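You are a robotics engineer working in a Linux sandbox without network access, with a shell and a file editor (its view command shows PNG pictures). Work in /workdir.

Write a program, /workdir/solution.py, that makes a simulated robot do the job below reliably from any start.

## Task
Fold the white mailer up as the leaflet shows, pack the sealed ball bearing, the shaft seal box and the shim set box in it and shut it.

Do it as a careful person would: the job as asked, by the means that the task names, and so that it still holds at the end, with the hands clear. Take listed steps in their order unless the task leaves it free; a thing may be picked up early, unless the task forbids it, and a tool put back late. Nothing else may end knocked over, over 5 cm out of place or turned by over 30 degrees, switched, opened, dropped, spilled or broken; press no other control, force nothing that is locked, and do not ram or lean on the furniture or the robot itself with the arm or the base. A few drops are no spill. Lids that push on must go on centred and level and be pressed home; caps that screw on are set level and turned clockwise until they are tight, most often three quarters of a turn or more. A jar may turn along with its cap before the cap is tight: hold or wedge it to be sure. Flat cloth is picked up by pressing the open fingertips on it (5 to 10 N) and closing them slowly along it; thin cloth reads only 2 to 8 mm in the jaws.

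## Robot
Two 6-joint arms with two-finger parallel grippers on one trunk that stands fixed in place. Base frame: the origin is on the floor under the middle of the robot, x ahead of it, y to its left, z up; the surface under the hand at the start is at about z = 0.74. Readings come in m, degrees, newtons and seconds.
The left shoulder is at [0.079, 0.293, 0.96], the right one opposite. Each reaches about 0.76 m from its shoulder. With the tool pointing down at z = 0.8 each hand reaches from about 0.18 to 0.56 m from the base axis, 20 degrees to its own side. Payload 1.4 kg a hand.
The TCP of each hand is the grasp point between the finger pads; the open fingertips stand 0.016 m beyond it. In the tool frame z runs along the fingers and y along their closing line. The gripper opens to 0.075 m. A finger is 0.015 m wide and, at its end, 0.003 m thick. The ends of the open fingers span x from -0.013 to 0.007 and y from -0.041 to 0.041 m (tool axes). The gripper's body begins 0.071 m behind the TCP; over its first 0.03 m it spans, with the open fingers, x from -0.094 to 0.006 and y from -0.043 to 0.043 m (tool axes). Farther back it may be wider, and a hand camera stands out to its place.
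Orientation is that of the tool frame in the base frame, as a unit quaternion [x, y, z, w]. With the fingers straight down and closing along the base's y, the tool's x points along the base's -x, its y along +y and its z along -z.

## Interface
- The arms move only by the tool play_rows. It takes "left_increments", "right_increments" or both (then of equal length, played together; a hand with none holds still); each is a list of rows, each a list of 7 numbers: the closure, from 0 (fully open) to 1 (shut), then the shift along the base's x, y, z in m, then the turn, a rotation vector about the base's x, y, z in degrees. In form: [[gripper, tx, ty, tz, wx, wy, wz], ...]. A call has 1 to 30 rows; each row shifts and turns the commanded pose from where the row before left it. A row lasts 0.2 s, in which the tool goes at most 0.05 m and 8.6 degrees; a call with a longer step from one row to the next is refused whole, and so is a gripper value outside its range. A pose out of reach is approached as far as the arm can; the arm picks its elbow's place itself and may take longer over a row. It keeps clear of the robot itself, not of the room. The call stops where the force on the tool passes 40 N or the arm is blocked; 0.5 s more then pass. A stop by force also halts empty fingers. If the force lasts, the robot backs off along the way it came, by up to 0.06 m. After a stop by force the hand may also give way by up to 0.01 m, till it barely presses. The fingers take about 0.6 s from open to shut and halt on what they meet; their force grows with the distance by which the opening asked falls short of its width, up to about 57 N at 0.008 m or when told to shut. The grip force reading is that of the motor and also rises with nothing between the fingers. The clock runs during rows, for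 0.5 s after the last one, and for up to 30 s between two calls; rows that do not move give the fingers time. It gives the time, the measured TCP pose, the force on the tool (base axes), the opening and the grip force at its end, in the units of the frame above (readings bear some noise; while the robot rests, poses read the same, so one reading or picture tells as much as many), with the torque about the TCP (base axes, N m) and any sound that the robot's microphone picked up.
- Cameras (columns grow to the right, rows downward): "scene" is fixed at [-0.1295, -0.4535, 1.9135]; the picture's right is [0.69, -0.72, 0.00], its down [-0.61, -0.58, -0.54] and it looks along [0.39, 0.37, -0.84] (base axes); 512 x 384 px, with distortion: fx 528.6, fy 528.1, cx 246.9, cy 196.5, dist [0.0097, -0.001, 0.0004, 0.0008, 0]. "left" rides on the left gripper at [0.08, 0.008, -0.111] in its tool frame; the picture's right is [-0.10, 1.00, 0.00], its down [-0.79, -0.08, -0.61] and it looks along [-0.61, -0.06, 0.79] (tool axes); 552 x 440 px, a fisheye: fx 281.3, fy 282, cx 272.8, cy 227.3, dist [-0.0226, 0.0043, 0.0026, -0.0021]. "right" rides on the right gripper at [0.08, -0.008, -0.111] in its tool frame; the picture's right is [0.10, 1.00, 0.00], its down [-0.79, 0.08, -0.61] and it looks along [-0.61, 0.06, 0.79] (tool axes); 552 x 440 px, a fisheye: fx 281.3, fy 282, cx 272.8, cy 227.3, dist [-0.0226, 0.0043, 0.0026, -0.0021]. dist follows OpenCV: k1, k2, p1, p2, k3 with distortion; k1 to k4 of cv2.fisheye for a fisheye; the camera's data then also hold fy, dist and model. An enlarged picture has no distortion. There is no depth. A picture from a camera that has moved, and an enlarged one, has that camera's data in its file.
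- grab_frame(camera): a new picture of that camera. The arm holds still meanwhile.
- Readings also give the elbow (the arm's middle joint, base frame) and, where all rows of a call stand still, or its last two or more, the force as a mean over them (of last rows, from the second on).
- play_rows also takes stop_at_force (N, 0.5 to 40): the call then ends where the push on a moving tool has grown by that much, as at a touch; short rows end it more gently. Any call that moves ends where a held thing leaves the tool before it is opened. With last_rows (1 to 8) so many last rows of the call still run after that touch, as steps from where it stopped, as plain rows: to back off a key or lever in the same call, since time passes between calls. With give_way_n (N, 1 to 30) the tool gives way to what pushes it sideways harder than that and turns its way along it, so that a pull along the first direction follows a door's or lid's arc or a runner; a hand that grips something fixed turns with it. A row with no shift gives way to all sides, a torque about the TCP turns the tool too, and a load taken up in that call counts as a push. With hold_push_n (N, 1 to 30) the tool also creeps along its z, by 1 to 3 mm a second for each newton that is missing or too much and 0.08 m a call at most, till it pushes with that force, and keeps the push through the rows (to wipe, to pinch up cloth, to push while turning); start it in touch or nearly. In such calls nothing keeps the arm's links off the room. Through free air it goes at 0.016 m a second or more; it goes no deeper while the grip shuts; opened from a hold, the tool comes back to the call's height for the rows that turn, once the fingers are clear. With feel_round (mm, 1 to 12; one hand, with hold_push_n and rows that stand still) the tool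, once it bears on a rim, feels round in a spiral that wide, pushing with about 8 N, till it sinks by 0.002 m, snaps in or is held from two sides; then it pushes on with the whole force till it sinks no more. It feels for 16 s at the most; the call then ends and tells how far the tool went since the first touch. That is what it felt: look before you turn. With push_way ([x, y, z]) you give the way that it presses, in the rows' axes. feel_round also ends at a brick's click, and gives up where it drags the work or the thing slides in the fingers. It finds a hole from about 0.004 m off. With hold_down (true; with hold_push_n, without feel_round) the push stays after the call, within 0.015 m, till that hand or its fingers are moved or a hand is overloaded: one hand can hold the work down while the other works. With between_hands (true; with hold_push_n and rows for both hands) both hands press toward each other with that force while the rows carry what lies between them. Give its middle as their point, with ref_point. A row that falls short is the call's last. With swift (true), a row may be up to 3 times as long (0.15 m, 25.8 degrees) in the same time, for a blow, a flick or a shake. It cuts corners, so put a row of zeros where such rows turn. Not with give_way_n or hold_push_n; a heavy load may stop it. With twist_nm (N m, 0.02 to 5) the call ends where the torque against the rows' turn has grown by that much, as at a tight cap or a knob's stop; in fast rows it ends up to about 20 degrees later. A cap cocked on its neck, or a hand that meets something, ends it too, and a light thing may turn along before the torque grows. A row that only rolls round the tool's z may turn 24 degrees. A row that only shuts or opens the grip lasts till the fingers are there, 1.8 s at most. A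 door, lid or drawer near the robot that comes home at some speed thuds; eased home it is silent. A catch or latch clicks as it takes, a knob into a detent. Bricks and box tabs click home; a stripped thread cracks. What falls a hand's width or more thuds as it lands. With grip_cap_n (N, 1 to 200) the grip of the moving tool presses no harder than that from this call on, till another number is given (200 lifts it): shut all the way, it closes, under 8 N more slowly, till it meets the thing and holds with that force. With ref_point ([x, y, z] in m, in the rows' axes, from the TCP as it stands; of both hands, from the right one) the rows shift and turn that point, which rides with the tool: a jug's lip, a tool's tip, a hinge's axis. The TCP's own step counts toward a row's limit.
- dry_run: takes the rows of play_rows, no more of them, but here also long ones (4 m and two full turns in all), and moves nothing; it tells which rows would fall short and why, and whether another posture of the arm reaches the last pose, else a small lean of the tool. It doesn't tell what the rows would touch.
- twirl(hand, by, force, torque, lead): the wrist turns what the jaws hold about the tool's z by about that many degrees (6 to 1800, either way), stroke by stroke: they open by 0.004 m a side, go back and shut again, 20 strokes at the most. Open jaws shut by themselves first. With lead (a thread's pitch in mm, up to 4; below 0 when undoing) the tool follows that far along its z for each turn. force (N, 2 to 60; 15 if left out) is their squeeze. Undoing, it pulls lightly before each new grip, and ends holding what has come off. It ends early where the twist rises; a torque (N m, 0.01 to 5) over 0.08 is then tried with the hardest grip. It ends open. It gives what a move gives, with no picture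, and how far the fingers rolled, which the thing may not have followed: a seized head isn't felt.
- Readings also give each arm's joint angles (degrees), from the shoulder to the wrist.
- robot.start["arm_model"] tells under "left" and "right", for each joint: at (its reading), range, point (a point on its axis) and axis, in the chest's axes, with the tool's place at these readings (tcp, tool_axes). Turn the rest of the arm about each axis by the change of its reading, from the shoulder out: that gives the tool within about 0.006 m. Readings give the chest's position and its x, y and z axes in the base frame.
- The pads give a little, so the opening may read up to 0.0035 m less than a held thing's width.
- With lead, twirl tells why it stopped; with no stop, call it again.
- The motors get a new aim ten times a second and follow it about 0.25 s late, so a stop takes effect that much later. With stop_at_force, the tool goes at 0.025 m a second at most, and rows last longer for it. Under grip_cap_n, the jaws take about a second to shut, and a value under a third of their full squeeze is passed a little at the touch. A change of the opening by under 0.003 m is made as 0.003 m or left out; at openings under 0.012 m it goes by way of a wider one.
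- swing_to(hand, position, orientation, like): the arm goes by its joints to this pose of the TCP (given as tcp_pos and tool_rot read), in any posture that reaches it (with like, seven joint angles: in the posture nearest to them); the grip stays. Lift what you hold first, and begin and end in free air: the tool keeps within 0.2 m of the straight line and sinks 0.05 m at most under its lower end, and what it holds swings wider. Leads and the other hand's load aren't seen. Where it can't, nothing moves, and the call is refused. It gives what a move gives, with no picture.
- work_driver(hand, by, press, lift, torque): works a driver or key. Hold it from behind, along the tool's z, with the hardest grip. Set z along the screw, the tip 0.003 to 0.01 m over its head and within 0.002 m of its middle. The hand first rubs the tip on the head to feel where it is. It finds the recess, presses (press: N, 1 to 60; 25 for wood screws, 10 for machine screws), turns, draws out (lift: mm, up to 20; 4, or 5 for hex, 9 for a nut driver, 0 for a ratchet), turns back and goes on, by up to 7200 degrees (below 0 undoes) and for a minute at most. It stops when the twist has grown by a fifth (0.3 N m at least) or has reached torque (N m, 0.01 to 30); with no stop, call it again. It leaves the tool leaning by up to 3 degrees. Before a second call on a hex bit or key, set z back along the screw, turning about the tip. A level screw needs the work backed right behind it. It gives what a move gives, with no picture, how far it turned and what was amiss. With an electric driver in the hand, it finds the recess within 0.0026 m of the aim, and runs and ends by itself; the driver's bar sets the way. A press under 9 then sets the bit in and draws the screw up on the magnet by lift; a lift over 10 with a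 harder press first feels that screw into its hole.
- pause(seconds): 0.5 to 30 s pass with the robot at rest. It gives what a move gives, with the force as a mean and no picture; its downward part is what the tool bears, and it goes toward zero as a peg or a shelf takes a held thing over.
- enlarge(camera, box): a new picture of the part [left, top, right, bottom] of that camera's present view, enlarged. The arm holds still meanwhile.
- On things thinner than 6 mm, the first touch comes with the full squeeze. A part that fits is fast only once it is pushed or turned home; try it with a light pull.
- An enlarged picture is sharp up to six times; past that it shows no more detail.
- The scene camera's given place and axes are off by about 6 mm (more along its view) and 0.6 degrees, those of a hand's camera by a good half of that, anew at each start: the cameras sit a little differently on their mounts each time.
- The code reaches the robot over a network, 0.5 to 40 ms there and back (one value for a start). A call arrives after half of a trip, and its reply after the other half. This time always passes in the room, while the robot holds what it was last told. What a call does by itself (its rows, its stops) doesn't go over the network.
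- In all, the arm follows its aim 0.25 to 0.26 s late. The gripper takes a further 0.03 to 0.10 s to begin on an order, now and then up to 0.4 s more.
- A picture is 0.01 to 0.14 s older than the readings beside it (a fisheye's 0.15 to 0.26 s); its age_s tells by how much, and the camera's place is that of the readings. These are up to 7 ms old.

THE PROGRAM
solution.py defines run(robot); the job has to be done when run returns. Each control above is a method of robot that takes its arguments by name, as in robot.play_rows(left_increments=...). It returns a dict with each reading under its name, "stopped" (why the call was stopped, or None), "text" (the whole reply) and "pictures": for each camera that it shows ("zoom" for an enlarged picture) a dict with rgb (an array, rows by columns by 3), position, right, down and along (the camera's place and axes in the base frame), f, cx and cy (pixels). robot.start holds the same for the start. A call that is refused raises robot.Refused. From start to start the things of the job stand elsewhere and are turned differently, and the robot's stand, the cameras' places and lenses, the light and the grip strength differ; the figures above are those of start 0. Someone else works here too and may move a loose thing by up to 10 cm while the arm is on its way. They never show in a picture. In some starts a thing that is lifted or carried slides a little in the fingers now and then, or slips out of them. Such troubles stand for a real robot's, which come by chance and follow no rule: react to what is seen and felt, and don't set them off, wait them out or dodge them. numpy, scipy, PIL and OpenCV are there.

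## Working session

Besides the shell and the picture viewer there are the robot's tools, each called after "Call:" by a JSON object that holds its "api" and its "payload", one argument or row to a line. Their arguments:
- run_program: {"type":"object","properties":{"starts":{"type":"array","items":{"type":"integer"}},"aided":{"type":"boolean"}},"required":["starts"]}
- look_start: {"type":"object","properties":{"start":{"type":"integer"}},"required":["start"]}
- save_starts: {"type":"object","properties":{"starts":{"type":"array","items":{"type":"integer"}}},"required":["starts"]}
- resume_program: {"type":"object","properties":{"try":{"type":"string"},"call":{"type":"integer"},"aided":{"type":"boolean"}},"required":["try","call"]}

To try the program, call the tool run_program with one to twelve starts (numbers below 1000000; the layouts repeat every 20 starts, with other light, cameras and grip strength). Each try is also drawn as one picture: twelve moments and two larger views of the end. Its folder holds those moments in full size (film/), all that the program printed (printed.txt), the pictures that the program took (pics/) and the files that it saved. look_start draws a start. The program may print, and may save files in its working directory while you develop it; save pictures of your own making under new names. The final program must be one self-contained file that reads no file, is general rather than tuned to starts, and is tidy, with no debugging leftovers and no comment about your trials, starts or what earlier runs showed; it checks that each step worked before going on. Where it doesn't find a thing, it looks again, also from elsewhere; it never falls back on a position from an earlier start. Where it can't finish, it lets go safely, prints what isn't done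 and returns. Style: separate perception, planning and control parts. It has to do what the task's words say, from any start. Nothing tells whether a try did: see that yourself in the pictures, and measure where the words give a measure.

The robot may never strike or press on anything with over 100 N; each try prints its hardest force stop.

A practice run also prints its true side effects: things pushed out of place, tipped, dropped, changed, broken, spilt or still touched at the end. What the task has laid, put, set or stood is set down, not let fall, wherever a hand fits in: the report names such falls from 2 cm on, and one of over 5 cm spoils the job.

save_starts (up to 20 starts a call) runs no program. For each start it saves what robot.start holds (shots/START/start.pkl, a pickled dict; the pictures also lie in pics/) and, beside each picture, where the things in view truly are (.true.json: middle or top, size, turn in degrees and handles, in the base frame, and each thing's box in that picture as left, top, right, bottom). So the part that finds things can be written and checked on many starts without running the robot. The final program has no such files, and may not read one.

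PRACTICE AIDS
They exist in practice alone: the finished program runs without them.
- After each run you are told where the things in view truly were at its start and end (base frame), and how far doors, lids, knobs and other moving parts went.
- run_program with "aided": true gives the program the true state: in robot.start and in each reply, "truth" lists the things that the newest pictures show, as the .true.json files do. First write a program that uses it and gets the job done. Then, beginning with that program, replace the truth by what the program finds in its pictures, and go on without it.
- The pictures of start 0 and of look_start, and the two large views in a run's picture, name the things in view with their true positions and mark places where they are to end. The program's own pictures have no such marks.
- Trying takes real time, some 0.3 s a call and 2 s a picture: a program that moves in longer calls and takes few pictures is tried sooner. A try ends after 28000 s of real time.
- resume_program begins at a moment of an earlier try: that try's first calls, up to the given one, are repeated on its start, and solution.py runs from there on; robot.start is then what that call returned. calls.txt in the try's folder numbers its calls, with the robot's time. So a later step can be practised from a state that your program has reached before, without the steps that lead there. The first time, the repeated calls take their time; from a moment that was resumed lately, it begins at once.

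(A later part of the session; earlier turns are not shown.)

Call:
{"api": "resume_program", "payload": {
  "try": "057_start34",
  "call": 196,
  "aided": true
}}

```text
start 34: the program ran to its end; ended at 584 s after 155 calls; force stops 0; side effects: kit mailer is still touched; kit mailer front is still touched; kit mailer left side is still touched; kit mailer left inner is still touched; picture: runs/059_start34/film.png
truly, at the start (base frame, m): white mailer middle [0.28, -0.091, 0.741], turned -120.0 degrees; sealed ball bearing middle [0.501, 0.244, 0.75], turned -80.0 degrees; white mailer inside top [0.283, -0.093, 0.743], turned -120.0 degrees; shaft seal box middle [0.474, -0.355, 0.749], turned 36.0 degrees; shim set box middle [0.283, -0.357, 0.748], turned -31.0 degrees; white mailer left front ear middle [0.261, 0.061, 0.741], turned to -0.0 degrees (shut 90.0, open 0.0); white mailer left outer wall middle [0.345, 0.022, 0.741], turned to 0.0 degrees (shut 90.0, open 0.0); white mailer left wall top middle [0.362, 0.052, 0.741], turned to 0.0 degrees (shut 90.0, open 0.0); white mailer front wall middle [0.2, -0.045, 0.741], turned to 0.0 degrees (shut 90.0, open 0.0); white mailer left inner wall middle [0.379, 0.082, 0.741], turned to 0.0 degrees (shut 90.0, open 0.0); white mailer left back ear middle [0.42, -0.03, 0.741], turned to 0.0 degrees (shut 90.0, open 0.0); white mailer right back ear middle [0.299, -0.243, 0.741], turned to 0.0 degrees (shut 90.0, open 0.0); white mailer back wall middle [0.361, -0.137, 0.741], turned to -0.0 degrees (shut 90.0, open 0.0); white mailer right lid wing middle [0.386, -0.279, 0.741], turned to 0.0 degrees (shut 90.0, open 0.0); white mailer right wall top middle [0.198, -0.234, 0.741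], turned to 0.0 degrees (shut 90.0, open 0.0); white mailer right outer wall middle [0.215, -0.204, 0.741], turned to 0.0 degrees (shut 90.0, open 0.0)
truly, at the end (base frame, m): white mailer middle [0.41, 0.005, 0.742], turned -102.0 degrees; sealed ball bearing middle [0.501, 0.244, 0.75], turned -80.0 degrees; white mailer inside top [0.414, 0.004, 0.743], turned -102.0 degrees; shaft seal box middle [0.474, -0.355, 0.749], turned 36.0 degrees; shim set box middle [0.283, -0.357, 0.748], turned -31.0 degrees; white mailer left front ear middle [0.392, 0.106, 0.775], turned to 89.8 degrees (shut 90.0, open 0.0); white mailer left outer wall middle [0.43, 0.101, 0.773], turned to 90.1 degrees (shut 90.0, open 0.0); white mailer left inner wall middle [0.429, 0.094, 0.777], turned to 113.9 degrees (shut 90.0, open 0.0); white mailer left wall top middle [0.429, 0.098, 0.806], turned to 64.2 degrees (shut 90.0, open 0.0); white mailer right back ear middle [0.422, -0.106, 0.771], turned to 65.9 degrees (shut 90.0, open 0.0); white mailer right front ear middle [0.351, -0.084, 0.775], turned to 82.3 degrees (shut 90.0, open 0.0); white mailer front wall middle [0.345, 0.019, 0.772], turned to 82.5 degrees (shut 90.0, open 0.0); white mailer right outer wall middle [0.382, -0.122, 0.742], turned to 0.5 degrees (shut 90.0, open 0.0); white mailer right lid wing middle [0.49, -0.119, 0.85], turned to 43.7 degrees (shut 90.0, open 0.0); white mailer right wall top middle [0.375, -0.156, 0.742], turned to -0.1 degrees (shut 90.0, open 0.0); white mailer right inner wall middle [0.368, -0.19, 0.743], turned to 0.1 degrees (shut 90.0, open 0.0)
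truly, parts that move: white mailer left front ear turns from 90 (shut) to 0 (open) degrees: -0 at the start, -0 to 91.1 on the way, 89.8 at the end; white mailer left outer wall turns from 90 (shut) to 0 (open) degrees: 0 at the start, 0 to 90.5 on the way, 90.1 at the end; white mailer left wall top turns from 90 (shut) to 0 (open) degrees: 0 at the start, 0 to 72.7 on the way, 64.2 at the end; white mailer front wall turns from 90 (shut) to 0 (open) degrees: 0 at the start, 0 to 85.3 on the way, 82.5 at the end; white mailer left inner wall turns from 90 (shut) to 0 (open) degrees: 0 at the start, 0 to 117.8 on the way, 113.9 at the end; white mailer left back ear turns from 90 (shut) to 0 (open) degrees: 0 at the start, 0 to 98.9 on the way, 89.7 at the end; white mailer right back ear turns from 90 (shut) to 0 (open) degrees: 0 at the start, 0 to 83.7 on the way, 65.9 at the end; white mailer back wall turns from 90 (shut) to 0 (open) degrees: -0 at the start, -0 to 91.4 on the way, 91.4 at the end
TROUBLE stop
```

```bash
cd /workdir; sed -n '/turn_down:/,$p' runs/059*/log.txt | sed -e 's/REACH.*//' -e 's/ True m[0-9]* q[.0-9]*//' | cut -c1-140
```

```text
[228] turn_down:357 r(24,-99,43) e(-4,-0,-1) w2 LBE=90 LWT=56 box=375,-5,0,y-2,t0
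[229] turn_down:359 x1.0+0 l(-8,73,45) e(-3,-1,2) w64 LIW=30 LWT=67 box=375,-5,1,y-2,t0
[230] turn_down:359 x1.0+0 l(-8,71,35) e(-2,-3,0) w56 LIW=50
[231] turn_down:359 x1.0+0 l(-8,76,24) e(-0,-2,-1) w45 LIW=71 LWT=69 box=376,-5,1,y-2,t1
[232] turn_down:359 x1.0+0 l(-9,80,14) e(-1,-2,-4) w36 LFE=89 LIW=83 LOW=88 LWT=72 box=376,-6,1,y-2,t1
[233] turn_down:359 l(-10,88,9) e(-2,-5,-3) w17 LIW=100 box=376,-7,1,y-1,t1
[234] turn_down:364 r(8,-100,84) e(2,2,1) w24 box=374,-5,0,y-1,t0
turn_down False
[235] drop_card:68 l(-19,85,88) e(3,-3,1) w75 LBE=83 LFE=84 LIW=56 LOW=52 LWT=41 box=371,-13,0,y1,t0
  LOOK[238] at 364,-12,y1 off -7,1,y-0.3 LOW=49/52 LWT=45/41 LIW=56/56 1.7s
[239] travel r(-3,-38,18) e(-3,2,1) w0 l(-13,146,92) e(-2,0,-0) w75 BW=76
[243] hold r(-1,-38,7) e(-1,2,1) w0 
[244] roll_side:335 l(-12,113,58) e(-1,1,-0) w75 LIW=58
[245] roll_side:336 x1.0+0 l(-12,88,63) e(-0,-10,6) w75 LFE=86 LIW=56 LOW=69
[246] roll_side:336 x0.7-2 l(-11,80,62) e(1,-5,5) w75 FW=83 LBE=86 LFE=88 LOW=79
[247] roll_side:336 x0.6-3 l(-6,73,41) e(1,0,-2) w60 LBE=88 LIW=68 LOW=85 LWT=44
[249] travel r(36,-101,91) e(2,-0,2) w26 
[253] turn_down:357 r(25,-99,48) e(-3,-1,4) w2 LIW=72 LOW=79 LWT=47 RBE=81 box=375,-13,3,y-2,t2
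[254] turn_down:359 x1.0+0 l(-6,75,30) e(1,-0,-1) w51 FW=85 LIW=93 LOW=84 LWT=39 box=375,-14,2,y-2,t2
[255] turn_down:359 x1.0-0 l(-5,78,25) e(3,-1,3) w39 LBE=90 LIW=113 LOW=88 LWT=32 box=375,-14,3,y-2,t2
[256] turn_down:359 x1.1+1 l(-7,80,13) e(0,-2,-5) w37 LIW=103 LWT=50 box=375,-14,3,y-1,t2
[257] turn_down:359 l(-12,94,7) e(-4,-1,-5) w9 LFE=90 LIW=117 LOW=90 LWT=62 RBE=84 box=374,-13,4,y0,t3
     BW=91.4 FW=85.0 LBE=89.5 LFE=89.3 LIW=100.6 LOW=88.4 LWT=56.9 RBE=82.6 grip 1.1 w 25.4 roll -1.0
[261] stroke:371 l(-6,91,36) e(2,-4,-0) w25 
     BW=91.4 FW=84.9 LBE=89.8 LFE=89.8 LIW=115.6 LOW=90.2 LWT=64.2 RBE=82.2 grip 20.5 w 9.0 roll -0.9
[265] stroke:372 l(-7,93,25) e(1,-2,13) w9 
     BW=91.4 FW=84.9 LBE=89.5 LFE=89.4 LIW=102.5 LOW=88.6 LWT=57.5 RBE=81.4 grip 1.3 w 25.1 roll -0.4
[269] stroke:371 l(-8,94,34) e(-0,-1,-2) w25 
     BW=91.3 FW=84.8 LBE=89.7 LFE=89.7 LIW=112.5 LOW=90.1 LWT=67.4 RBE=81.0 grip 10.8 w 10.5 roll 0.6
[273] stroke:372 l(-12,97,5) e(-4,2,-7) w10 
     BW=91.4 FW=84.8 LBE=89.5 LFE=89.4 LIW=103.0 LOW=88.7 LWT=57.5 RBE=79.9 grip 1.0 w 25.1 roll -0.1
[277] stroke:371 l(-8,96,34) e(-0,1,-2) w25 
     BW=91.4 FW=84.8 LBE=89.8 LFE=89.8 LIW=114.9 LOW=90.2 LWT=64.9 RBE=80.2 grip 35.4 w 9.0 roll 0.5
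[281] stroke:372 l(-16,100,20) e(-8,5,8) w9 
     BW=91.4 FW=84.8 LBE=89.5 LFE=89.4 LIW=103.7 LOW=88.9 LWT=59.1 RBE=76.8 grip 1.0 w 25.1 roll -0.4
[285] stroke:371 l(-10,96,33) e(-2,1,-3) w25 
     BW=85.0 FW=84.7 LBE=89.7 LFE=89.7 LIW=114.2 LOW=90.1 LWT=65.6 RBE=77.8 grip 7.8 w 11.5 roll 0.6
[289] stroke:372 l(-16,101,5) e(-8,6,-7) w12 
     BW=91.4 FW=84.7 LBE=89.5 LFE=89.4 LIW=104.5 LOW=88.9 LWT=58.7 RBE=75.4 grip 0.7 w 25.1 roll -0.7
[293] stroke:371 l(-8,94,34) e(-0,-1,-2) w25 
     BW=85.5 FW=84.7 LBE=89.6 LFE=89.6 LIW=110.5 LOW=90.0 LWT=69.6 RBE=76.6 grip 21.7 w 10.5 roll 0.2
[297] stroke:372 l(-17,99,11) e(-9,4,-1) w10 
[298] turn_down:364 r(10,-107,86) e(4,4,2) w24 LIW=108 LWT=72 box=397,-1,1,y-2,t0
turn_down False
[299] drop_card:68 l(-22,96,83) e(3,-3,1) w75 LBE=83 LFE=84 LIW=68 LOW=52 LWT=41 box=388,-4,8,y1,t7
  LOOK[302] at 379,-2,y1 off -7,1,y-0.1 BW=70/86 L=-60/0 LOW=49/52 LWT=49/41 LIW=63/68 1.8s
[303] travel r(-1,-40,19) e(-1,0,1) w0 l(-14,147,93) e(-3,1,1) w75 BW=74 box=386,-3,0,y1,t0
[307] hold r(-2,-38,6) e(-2,2,1) w0 
[308] roll_side:335 l(-14,113,56) e(-2,1,-2) w75 
[309] roll_side:336 x1.0+0 l(-15,90,63) e(-3,-7,6) w75 FW=83 LOW=67
[310] roll_side:336 x0.8-2 l(-14,80,63) e(-2,-5,6) w75 LBE=86 LFE=88 LIW=66 LOW=80
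[311] roll_side:336 x0.7-2 l(-7,74,43) e(-0,1,1) w60 LBE=90 LIW=76 LOW=85 LWT=34
[313] travel r(36,-108,90) e(1,-1,1) w27 LBE=88 LIW=79
[317] turn_down:357 r(26,-105,47) e(-3,-3,3) w2 LOW=79 LWT=40 RBE=72 box=392,-3,2,y-4,t1
  NOTE 318 ['stopped in row 3 (left hand): the held thing left the tool; the commanded pose is now the measured one'] []
[319] turn_down:359 x1.0+0 l(-4,77,34) e(3,3,2) w50 FW=85 LIW=103 LOW=84 LWT=26 box=393,-4,1,y-5,t1
[319] turn_down:359 x1.0+0 l(-4,77,34) e(3,3,2) w50 
[320] turn_down:359 x1.1+0 l(-8,83,17) e(-0,3,-4) w40 LBE=90 LIW=106 LOW=88 LWT=46 box=393,-5,1,y-5,t1
[321] turn_down:359 x0.9-1 l(-8,83,15) e(-0,2,-4) w37 LWT=49
[322] turn_down:359 l(-14,95,4) e(-6,-0,-8) w11 LFE=90 LIW=118 LOW=90 LWT=62 box=392,-4,1,y-4,t0
  NOTE 323 ['stopped in row 2 (left hand): the held thing left the tool; the commanded pose is now the measured one'] []
     FW=85.1 LBE=89.5 LFE=89.4 LIW=104.5 LOW=88.8 LWT=57.3 RBE=68.8 grip 1.0 w 24.799999999999997 roll 0.4
[327] stroke:371 l(-8,97,31) e(0,2,-5) w25 
     FW=85.1 LFE=89.4 LIW=104.5 LOW=88.8 LWT=57.3 RBE=68.8 grip 1.0 w 24.799999999999997 roll 0.4
[330] stroke:371 l(-8,97,31) e(0,2,-5) w25 
     FW=85.0 LBE=89.7 LFE=89.7 LIW=113.3 LOW=90.1 LWT=66.6 RBE=68.5 grip 6.3 w 12.399999999999999 roll 1.6
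[334] stroke:372 l(-7,102,4) e(1,7,-8) w12 
     FW=85.0 LBE=89.5 LFE=89.4 LIW=103.9 LOW=88.7 LWT=57.0 RBE=66.4 grip 0.7 w 25.4 roll -0.4
[338] stroke:371 l(-9,96,32) e(-1,1,-4) w25 
     FW=85.0 LBE=89.8 LFE=89.9 LIW=117.5 LOW=90.3 LWT=62.2 RBE=67.4 grip 21.3 w 10.9 roll 0.0
[342] stroke:372 l(-13,99,24) e(-5,4,12) w11 
     FW=83.4 LBE=89.5 LFE=89.4 LIW=103.7 LOW=88.8 LWT=57.0 RBE=63.9 grip 1.3 w 24.799999999999997 roll -0.3
[346] stroke:371 l(-11,97,33) e(-3,2,-3) w25 
     BW=91.4 FW=82.5 LBE=89.7 LFE=89.8 LIW=114.8 LOW=90.1 LWT=64.6 RBE=63.1 grip 12.5 w 15.2 roll 1.1
[350] stroke:372 l(-7,100,5) e(1,5,-7) w15 
[351] turn_down:364 r(11,-116,86) e(3,2,3) w24 RBE=66 box=410,5,1,y-12,t0
turn_down False
== TROUBLE stop
```

```bash
cd /workdir && ls && wc -l src/*.py
```

```text
__pycache__
build.sh
ck
ck_old
dev.py
exp.py
exp_plain.py
lab.py
model.py
pics
pics.py
runs
shots
show.py
sim.py
solution.py
solution_056.py
src
src_052
src_055
src_057
start0
stub.py
tmp
  265 src/a_geometry.py
  374 src/b_sight.py
  456 src/c_plan.py
  239 src/d_arms.py
   94 src/e_eyes.py
  463 src/f_job.py
 1891 total
```

```bash
cd /workdir && cat src/f_job.py
```

```text
PARK = {hand: Station(np.eye(4), hand).pose(tool(30, 10), [320, -345, 960]) for hand in HANDS}
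SLANT = tool(90, 30)
SET_TIME = 6
NIP = 15
HIGH = 170
FULL_GRIP = 200
TRIES = 3
SIDE_WALL = ("outer wall", "wall top", "inner wall")


class Hands:
    """Moves that all steps of the job share."""

    def __init__(self, arms, eyes):
        self.arms = arms
        self.eyes = eyes

    def station(self, hand):
        return Station(self.eyes.frame, hand)

    def route(self, hand, way, height=105):
        """The ways up from where the hand is, across above that height (mm) and down to a pose."""
        level = TABLE + height * MM
        up, over = self.arms.aim(hand).copy(), way.pose.copy()
        for p in (up, over):
            p[2, 3] += max(0, level - apply(p, np.array(TIP) * MM)[2])
        ease = [Way(pose(place=[0, 0, min(rest, over[2, 3] - way.pose[2, 3])]) @ way.pose, step=step)
                for rest, step in ((0.025, 25), (0.008, 10), (0, 4))]
        return [Way(up, load=NO_LOAD), Way(over, gap=way.gap, free=True, step=40), *ease, Way(rows=2)]

    def travel(self, ways, height=105):
        """Brings free hands to the ends of these ways, and goes on once if the move is cut short."""
        for _ in range(2):
            arrived = self.arms.move({hand: self.route(hand, way, height) for hand, way in ways.items()})
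            for hand in ways:
                self.arms.resume(hand)
            if arrived:
                return

    def go(self, ways, height=105):
        self.travel(ways, height)
        self.arms.settle(*ways)

    def park(self, *hands):
        self.travel({hand: Way(PARK[hand]) for hand in hands})

    def hold(self, hand, u, v, rot=SLANT, force=18, brace=0 * Z, other=None, height=105, z=CARD):
        """Presses the card down with one hand, while the other goes to its own start."""
        above, press = self.station(hand).hold(u, v, rot, force, brace, z)
        self.go({hand: above, **({OTHER[hand]: other} if other else {})}, height)
        self.arms.move({hand: press})

    def hold_rim(self, hand, other, height):
        self.hold(hand, -45, -84, tool(0, 55), 12, other=other, height=height, z=RIM - 2)

    def let_go(self, *hands):
        self.arms.move({hand: [Way(load=NO_LOAD, rows=3), Way(raised(self.arms.aim(hand), 15), step=8)] for hand in hands})

    def relax(self, hand):
        """The ways that take the load off a hand where it stands, so that it does not jump when its jaws open."""
        return [Way(self.arms.where(hand), load=NO_LOAD, rows=3), Way(rows=2)]

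    def drop_card(self, hand, gap=30, distance=45):
        """Opens the jaws and draws the fingers back along themselves."""
        back = self.arms.where(hand) @ pose(place=-distance * MM * Z)
        self.arms.move({hand: [*self.relax(hand), Way(gap=gap, rows=3), Way(back, step=12)]})

    def pinch(self, hand, way):
        """Shuts the jaws, and tells whether they have card between them."""
        self.arms.move({hand: [way]}, grip_cap_n=FULL_GRIP)
        return 0.9 < self.arms.opening(hand) < 7

    def inspect(self, expect={}, vantage=None):
        """Looks at the mailer with both hands, if need be again from higher up."""
        rot, place = vantage or (VANTAGE if self.eyes.angles["right outer wall"] < 45 else LID_VANTAGE)
        for shift in ((0, 0, 0), (20, 0, 70), (-20, -40, 50)):
            self.travel({hand: self.station(hand).way(rot, np.add(place, shift), gap=OPEN) for hand in HANDS})
            if self.eyes.look(expect):
                return
        raise Trouble("the mailer was lost from sight")

    def until(self, done, step, trouble):
        """Does a step till it has worked."""
        for _ in range(2 * TRIES):
            if done():
                return
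            step()
        if not done():
            raise Trouble(trouble)

    def repeat(self, step, least, *names):
        """Does a step till some panels rest at that angle or more."""
        self.until(lambda: min(self.eyes.angles[name] for name in names) >= least, step, f"the {' and '.join(names)} would not stay folded")

    def withdraw(self):
        """Takes the load off both hands, opens them and lifts them clear."""
        self.arms.move({hand: [*self.relax(hand), Way(gap=max(30, self.arms.opening(hand) + 8), rows=3)] for hand in HANDS},
                       grip_cap_n=FULL_GRIP)
        self.travel({hand: Way(PARK[hand], gap=OPEN) for hand in HANDS}, 220)


class Packer(Hands):
    """Finds the parts, sets them aside and packs them."""

    def search(self, part):
        """Looks over the table with both hands till one sees the part."""
        for rot, place in SEARCH:
            self.travel({hand: Station(np.eye(4), hand).way(rot, place, gap=OPEN) for hand in HANDS}, HIGH)
            if any(self.eyes.sight(part, [self.eyes.view(self.eyes.shoot(hand))]) for hand in (part.hand, OTHER[part.hand])):
                return
        raise Trouble(f"the {part.name} is nowhere to be seen")

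    def holds(self, part):
        return abs(self.arms.opening(part.hand) - part.size[1] + 1) < 5

    def pick(self, part):
        """Takes a part up, after a last look from right above it, and tells the grasp and its lean."""
        hand, arm = part.hand, self.arms.arm[part.hand]
        self.park(OTHER[hand])
        for _ in range(6):
            if part not in self.eyes.parts:
                self.search(part)
            others = self.eyes.others(part)
            guess, lean = min(grasps(part, self.eyes.parts.pop(part)),
                              key=lambda found: arm.strain(found[0]) + found[1] / 100 + crowding(found[0], others) / 5)
            self.go({hand: Way(raised(guess, 55), gap=OPEN)}, HIGH)
            if not self.eyes.sight(part, [self.eyes.view(self.eyes.shoot(hand))]):
                continue
            grasp = min((found[0] for found in grasps(part, self.eyes.parts[part])), key=lambda p: apart(p, guess)[1])
            if apart(grasp, guess)[0] > 20 * MM or apart(grasp, guess)[1] > 15:
                continue
            self.arms.move({hand: [Way(raised(grasp, 22), step=12), Way(grasp, step=6), Way(rows=2)]})
            self.arms.settle(hand, within=2)
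            self.arms.move({hand: [Way(gap=0), Way(rows=6)]}, grip_cap_n=part.squeeze)
            if self.holds(part) and self.carry(part, [Way(raised(grasp, CARRY), step=10)]):
                del self.eyes.parts[part]
                return grasp, lean
            self.arms.move({hand: [Way(gap=OPEN, rows=3), Way(raised(grasp, 55))]})
        raise Trouble(f"the {part.name} could not be picked up")

    def carry(self, part, ways):
        """Moves a part, and tells whether it is still in the jaws."""
        self.arms.move({part.hand: ways}, carrying=True)
        return self.holds(part)

    def put(self, part, over, down, up):
        """Carries a part over a place, sets it down and leaves it, and tells whether it stayed in the jaws till then."""
        if not self.carry(part, over):
            return False
        self.arms.settle(part.hand, within=2)
        self.carry(part, down)
        self.arms.move({part.hand: [Way(gap=part.size[1] + 10), Way(rows=3), up]})
        return True

    def make_room(self, needed):
        """Sets aside the parts that lie on these plots of the table."""
        for part in PARTS:
            shoulder = self.arms.arm[part.hand].chain.points[0]
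            for _ in range(TRIES):
                if part not in self.eyes.parts:
                    self.search(part)
                if not (under_part(part, self.eyes.parts[part], 2) & needed).any():
                    break
                grasp, lean = self.pick(part)
                place = free_place(part, lean, grasp[:3, 3], shoulder, needed, self.eyes.table, self.eyes.others(part))
                if self.put(part, *aside(lean, place)):
                    self.eyes.sight(part, [self.eyes.view(self.eyes.shoot(part.hand))])

    def pack(self, part):
        """Sets a part down in the box. One that slips out on the way is looked for and taken again."""
        for _ in range(4):
            self.put(part, *self.station(part.hand).set_down(part, *self.pick(part)))
            self.inspect()
            if self.eyes.in_box(part):
                self.eyes.packed.add(part)
                self.eyes.parts.pop(part, None)
                return
        raise Trouble(f"the {part.name} could not be packed")


class Tray(Hands):
    """Lays the blank out and folds it into an open tray."""

    def survey(self):
        """Finds the blank, and looks at it from several sides to learn the arms' errors."""
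        for height in (0, 30, 60):
            self.eyes.frame, sightings = None, []
            for rot, place in SURVEY:
                shift = pose(place=[0, 0 if self.eyes.frame is None else 0.6 * self.eyes.frame[1, 3], height * MM])
                self.arms.move({hand: [Way(Station(shift, hand).pose(rot, place), gap=OPEN, free=True, step=40), Way(rows=3)]
                                for hand in HANDS})
                for hand in HANDS:
                    self.arms.resume(hand)
                    shot = self.eyes.shoot(hand)
                    sightings.append((shot, self.eyes.sight_blank(shot)))
            if self.eyes.learn(sightings):
                return
        raise Trouble("the blank was not seen well enough")

    def bring(self, goal, slide_to):
        """Slides the mailer till it is near a pose."""
        def near(distance, angle):
            return np.less(apart(self.eyes.frame, goal), (distance * MM, angle)).all()

        for _ in range(TRIES + 1):
            if not near(9, 3.5):
                slide_to(goal)
                self.inspect()
        if not near(30, 10):
            raise Trouble("the mailer would not slide into place")

    def tow(self, goal, hand="right"):
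        """Slides the tray to a pose by its front wall."""
        self.park(OTHER[hand])
        self.go({hand: self.station(hand).on_front(80, gap=30)}, HIGH)
        self.arms.move({hand: [self.station(hand).on_front(step=10)]})
        if self.pinch(hand, Way(gap=0, rows=4)):
            self.arms.move({hand: [Station(frame, hand).on_front() for frame in between(self.eyes.frame, goal)] + [Way(rows=2)]})
            self.arms.settle(hand, within=3)
            self.eyes.frame = goal
        self.drop_card(hand)

    def drag(self, spots, goal):
        """Slides the blank to a pose under a fingertip of each hand, on the spot that suits its arm."""
        start = self.eyes.frame
        chosen = {hand: min(((*place, tool(yaw), 5) for place in spots for yaw in (-20, 20, 60)),
                            key=lambda hold: sum(self.arms.arm[hand].strain(Station(frame, hand).hold(*hold)[0].pose)
                                                 for frame in (start, goal))) for hand in HANDS}
        holds = {hand: self.station(hand).hold(*chosen[hand]) for hand in HANDS}
        self.go({hand: holds[hand][0] for hand in HANDS})
        self.arms.move({hand: holds[hand][1] for hand in HANDS})
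        self.arms.move({hand: slide(hand, between(start, goal), *chosen[hand]) for hand in HANDS})
        self.let_go(*HANDS)
        self.eyes.frame = goal

    def pry(self, hand, plan):
        """Pries a flat panel up by its edge."""
        _, bear, rise, off = plan
        self.arms.move({hand: bear})
        self.arms.follow(hand, rise)
        self.arms.move({hand: off})

    def raise_wing(self):
        """Stands the lid's right wing up as a handle."""
        pry, under, over, away = self.station("right").wing_lift()
        lifted = self.eyes.angles["right lid wing"] > 16
        self.hold("left", 185, -60, tool(90, 38, 10), 17, 2.5 * V, under[0] if lifted else pry[0], 60)
        if not lifted:
            self.pry("right", pry)
        self.arms.move({"right": under})
        self.arms.follow("right", over)
        self.arms.move({"right": away})
        self.let_go("left")
        self.inspect({"right lid wing": 52})

    def fold_back_wall(self, hand="right"):
        self.repeat(self.raise_wing, 28 if self.eyes.angles["back wall"] < 20 else 0, "right lid wing")
        reach, over, away = self.station(hand).back_fold(self.eyes.angles)
        self.hold(OTHER[hand], -18, -45, tool(90, 30, 10), other=reach[0], height=60)
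        self.arms.move({hand: reach[1:]})
        self.arms.settle(hand)
        if self.pinch(hand, Way(gap=0, rows=3)) and self.arms.follow(hand, over, hold=SET_TIME):
            self.arms.move({hand: away})
        else:
            self.drop_card(hand)
        self.let_go(OTHER[hand])
        self.inspect({"back wall": 77, "lid": -60, "right lid wing": 42, "left back ear": -10, "right back ear": -10})

    def start_front_wall(self, hand="right"):
        above, stand, nip, roll, off = self.station(hand).front_start()
        self.park(OTHER[hand])
        self.go({hand: above}, 60)
        self.arms.move({hand: stand})
        self.arms.move({hand: nip}, grip_cap_n=NIP)
        self.arms.move({hand: roll})
        self.arms.move({hand: off})
        self.inspect({"front wall": 19})

    def fold_front_wall(self, hand="right"):
        self.repeat(self.start_front_wall, 12, "front wall")
        under, over, away = self.station(hand).front_lift(self.eyes.angles["front wall"])
        self.hold(OTHER[hand], 20, -50, tool(90, 36), 23, -1.5 * U, under[0], 60)
        self.arms.move({hand: under[1:]}, grip_cap_n=FULL_GRIP)
        self.arms.follow(hand, over, hold=SET_TIME)
        self.arms.move({hand: away})
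        self.let_go(OTHER[hand])
        self.inspect({"front wall": 85, "left front ear": -10, "right front ear": -10})

    def fold_ears(self, hand):
        angles = self.eyes.angles
        self.hold(OTHER[hand], 0, -195, tool(-10), 10)
        for wall in ("front", "back"):
            if angles[f"{hand} {wall} ear"] >= 72:
                continue
            reach, pinch, over, away = self.station(hand).ear_twist(wall, angles[wall + " wall"], angles[f"{hand} {wall} ear"])
            self.go({hand: reach[0]}, 85)
            self.arms.move({hand: reach[1:]})
            if self.pinch(hand, pinch):
                self.arms.follow(hand, over, 8, 2)
                self.arms.move({hand: away})
            else:
                self.drop_card(hand)
        self.let_go(OTHER[hand])
        self.inspect({f"{hand} {wall} ear": 85 for wall in ("front", "back")})

    def fold_side(self, hand):
        clicks = self.arms.clicks
        self.until(lambda: self.arms.clicks > clicks, partial(self.roll_side, hand), f"the {hand} wall would not lock")
        above, press = self.station(hand).side_press()
        self.park(OTHER[hand])
        self.go({hand: above}, 80)
        self.arms.move({hand: press}, grip_cap_n=FULL_GRIP)
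        self.let_go(hand)
        walls = [f"{hand} {name}" for name in (*SIDE_WALL, "front ear", "back ear")]
        self.eyes.angles.update(dict.fromkeys([*walls, "front wall", "back wall"], 90))
        self.inspect({"lid": -61})

    def lift_side(self, hand):
        pry = self.station(hand).side_lift()
        self.hold(OTHER[hand], 0, -45, SLANT, 20, 2.5 * V, pry[0])
        self.pry(hand, pry)
        self.let_go(OTHER[hand])
        self.inspect({f"{hand} {name}": angle for name, angle in zip(SIDE_WALL, (6, 17, 1))})

    def roll_side(self, hand):
        """Rolls a side wall in over its ears and locks it. One that gets away from the fingers is let spring back."""
        other, names = OTHER[hand], [f"{hand} {name}" for name in SIDE_WALL]
        sprung = self.eyes.angles[names[-1]] > 35
        self.until(lambda: sprung or spot(names[-1], self.eyes.angles, 0, SIGN[hand] * 228.9)[2] > 20, partial(self.lift_side, hand),
                   f"the {hand} wall would not come off the table")
        under, rise, sink, home = self.station(hand).side_roll(sprung)
        self.hold(other, 0, -45, SLANT, 20, 2.5 * V, under[0])
        self.arms.move({hand: under})
        turned = self.arms.follow(hand, rise) and self.outward(hand, self.arms.aim(hand)) + 7 > self.outward(hand, self.arms.where(hand))
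        self.let_go(other)
        if turned:
            self.eyes.angles.update(dict.fromkeys(names, 90))
        if turned and self.turn_down(hand, sink, home):
            self.arms.move({hand: [*self.relax(hand), Way(gap=28, rows=2), self.station(hand).astride_side(85)]})
        else:
            self.drop_card(hand, OPEN, 80)
            self.inspect(dict(zip(names, (55, 50, 55) if turned else (42, 30, 10))))

    def outward(self, hand, place):
        """How far (mm) the fingertips of a pose are from the box's middle, toward the hand's own side."""
        return SIGN[hand] * apply(inverse(self.eyes.frame) @ place, np.array(TIP) * MM)[1] / MM

    def turn_down(self, hand, sink, home):
        """Turns the inner wall down into its slots. For the first side, the other hand stands the back wall upright."""
        other, angles = OTHER[hand], self.eyes.angles
        reach, draw, away = self.station(other).steady(angles["back wall"], angles[other + " back ear"])
        first = angles[other + " inner wall"] < 90
        if first:
            self.go({other: reach[0]}, 85)
            self.arms.move({other: reach[1:] + draw})
        clicks = self.arms.clicks
        if self.arms.follow(hand, sink) and self.arms.move({hand: home}):
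            for squeeze in (7.5, 7.5, 10, 6, 12):
                if self.arms.clicks > clicks or not self.stroke(hand, squeeze):
                    break
        if first:
            self.arms.move({other: away})
        return self.arms.clicks > clicks

    def stroke(self, hand, squeeze):
        """Strokes the double wall downward to make its tabs click, and tells whether the jaws had the wall between them."""
        self.eyes.frame = self.eyes.frame @ pose(place=SIGN[hand] * (self.outward(hand, self.arms.where(hand)) - 95) * MM * V)
        up, down = self.station(hand).side_stroke(squeeze)
        self.arms.move({hand: up})
        return self.arms.move({hand: down}, grip_cap_n=squeeze) and 6 < self.arms.opening(hand) < 14


class Lid(Hands):
    """Folds the lid's wings and its tuck, and shuts it."""

    def twist_wing(self, side):
        """The hand on the wing's side can turn it only so far; the other hand does the rest."""
        name = side + " lid wing"
        hand, first, last, time = (side, 20, 136, 2) if self.eyes.angles[name] < 62 else (OTHER[side], 84, 147, SET_TIME)
        reach, pinch, over, away = self.station(side).wing_twist(self.eyes.angles, self.eyes.angles[name], first, last)
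        self.park(OTHER[hand])
        self.go({hand: reach[0]}, HIGH)
        self.arms.move({hand: reach[1:]})
        if self.pinch(hand, pinch):
            self.arms.move({hand: over})
            self.arms.wait(time)
            self.arms.move({hand: away})
        else:
            self.drop_card(hand)
        self.inspect({name: round(0.58 * last), "lid": -60})

    def twist_tuck(self, hand="right"):
        beyond, draw, pinch, over, away = self.station(hand).tuck_twist(self.eyes.angles)
        self.hold_rim(OTHER[hand], beyond, HIGH)
        self.arms.move({hand: draw})
        if self.pinch(hand, pinch):
            self.arms.move({hand: over})
            self.arms.move({hand: away})
        else:
            self.drop_card(hand)
        self.let_go(OTHER[hand])
        self.inspect({"lid": -14, "tuck": 60})

    def shut(self, hand="right"):
        other, angles = OTHER[hand], self.eyes.angles
        beyond, bend, enter, home = self.station(hand).lid_tuck(angles["back wall"] + angles["lid"], angles["tuck"])
        if angles["lid"] < 15:
            self.hold_rim(other, beyond, 240)
        else:
            self.go({hand: beyond}, 240)
        self.arms.track(hand, bend, [0, 2])
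        self.let_go(other)
        self.arms.move({other: [self.station(other).way(*SHUT_VANTAGE, gap=OPEN)]})
        self.arms.track(hand, enter, [2])
        self.arms.move({hand: home})
        self.arms.wait(SET_TIME)
        self.let_go(hand)
        self.eyes.angles.update({side + " lid wing": 89 for side in HANDS})
        self.inspect({"lid": 88, "tuck": 78}, SHUT_VANTAGE)


class Job(Packer, Tray, Lid):
    """The steps of the leaflet, with the packing before the lid."""

    def lay_out(self):
        place = first_place(self.eyes.table)
        self.make_room(swept(self.eyes.frame, place) | wing_work(place) | tray_work(SECOND_PLACE))
        self.inspect()
        self.bring(place, partial(self.drag, [(-10, -140), (45, -140), (95, -122)]))

    def move_on(self):
        self.make_room(swept(self.eyes.frame, SECOND_PLACE) | tray_work(SECOND_PLACE))
        self.bring(SECOND_PLACE, partial(self.drag, [(-10, -140)]))

    def steps(self):
        def fold(what, step, least, *names):
            return "fold " + what, partial(self.repeat, step, least, *names)

        return [("find the blank", self.survey), ("lay it out", self.lay_out),
                fold("the back wall", self.fold_back_wall, 66, "back wall"), ("move it on", self.move_on),
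                fold("the front wall", self.fold_front_wall, 72, "front wall"),
                *(fold(f"the {side} ears", partial(self.fold_ears, side), 72, side + " front ear", side + " back ear") for side in HANDS[::-1]),
                *((f"fold the {side} wall", partial(self.fold_side, side)) for side in HANDS),
                *(("pack the " + part.name, partial(self.pack, part)) for part in PARTS),
                *(fold(f"the {side} wing", partial(self.twist_wing, side), 82, side + " lid wing") for side in HANDS),
                ("draw the tray near", partial(self.bring, LAST_PLACE, self.tow)),
                fold("the tuck", self.twist_tuck, 45, "tuck"), fold("the lid shut", self.shut, 81, "lid")]


def run(robot):
    arms = Arms(robot)
    job = Job(arms, Eyes(arms))
    steps = job.steps()
    try:
        while steps:
            steps[0][1]()
            del steps[0]
        print("The mailer is packed and shut.")
    except (Trouble, robot.Refused) as trouble:
        print(f"Stopped, as {trouble}. Not done: " + ", ".join(name for name, _ in steps) + ".")
    job.withdraw()
```

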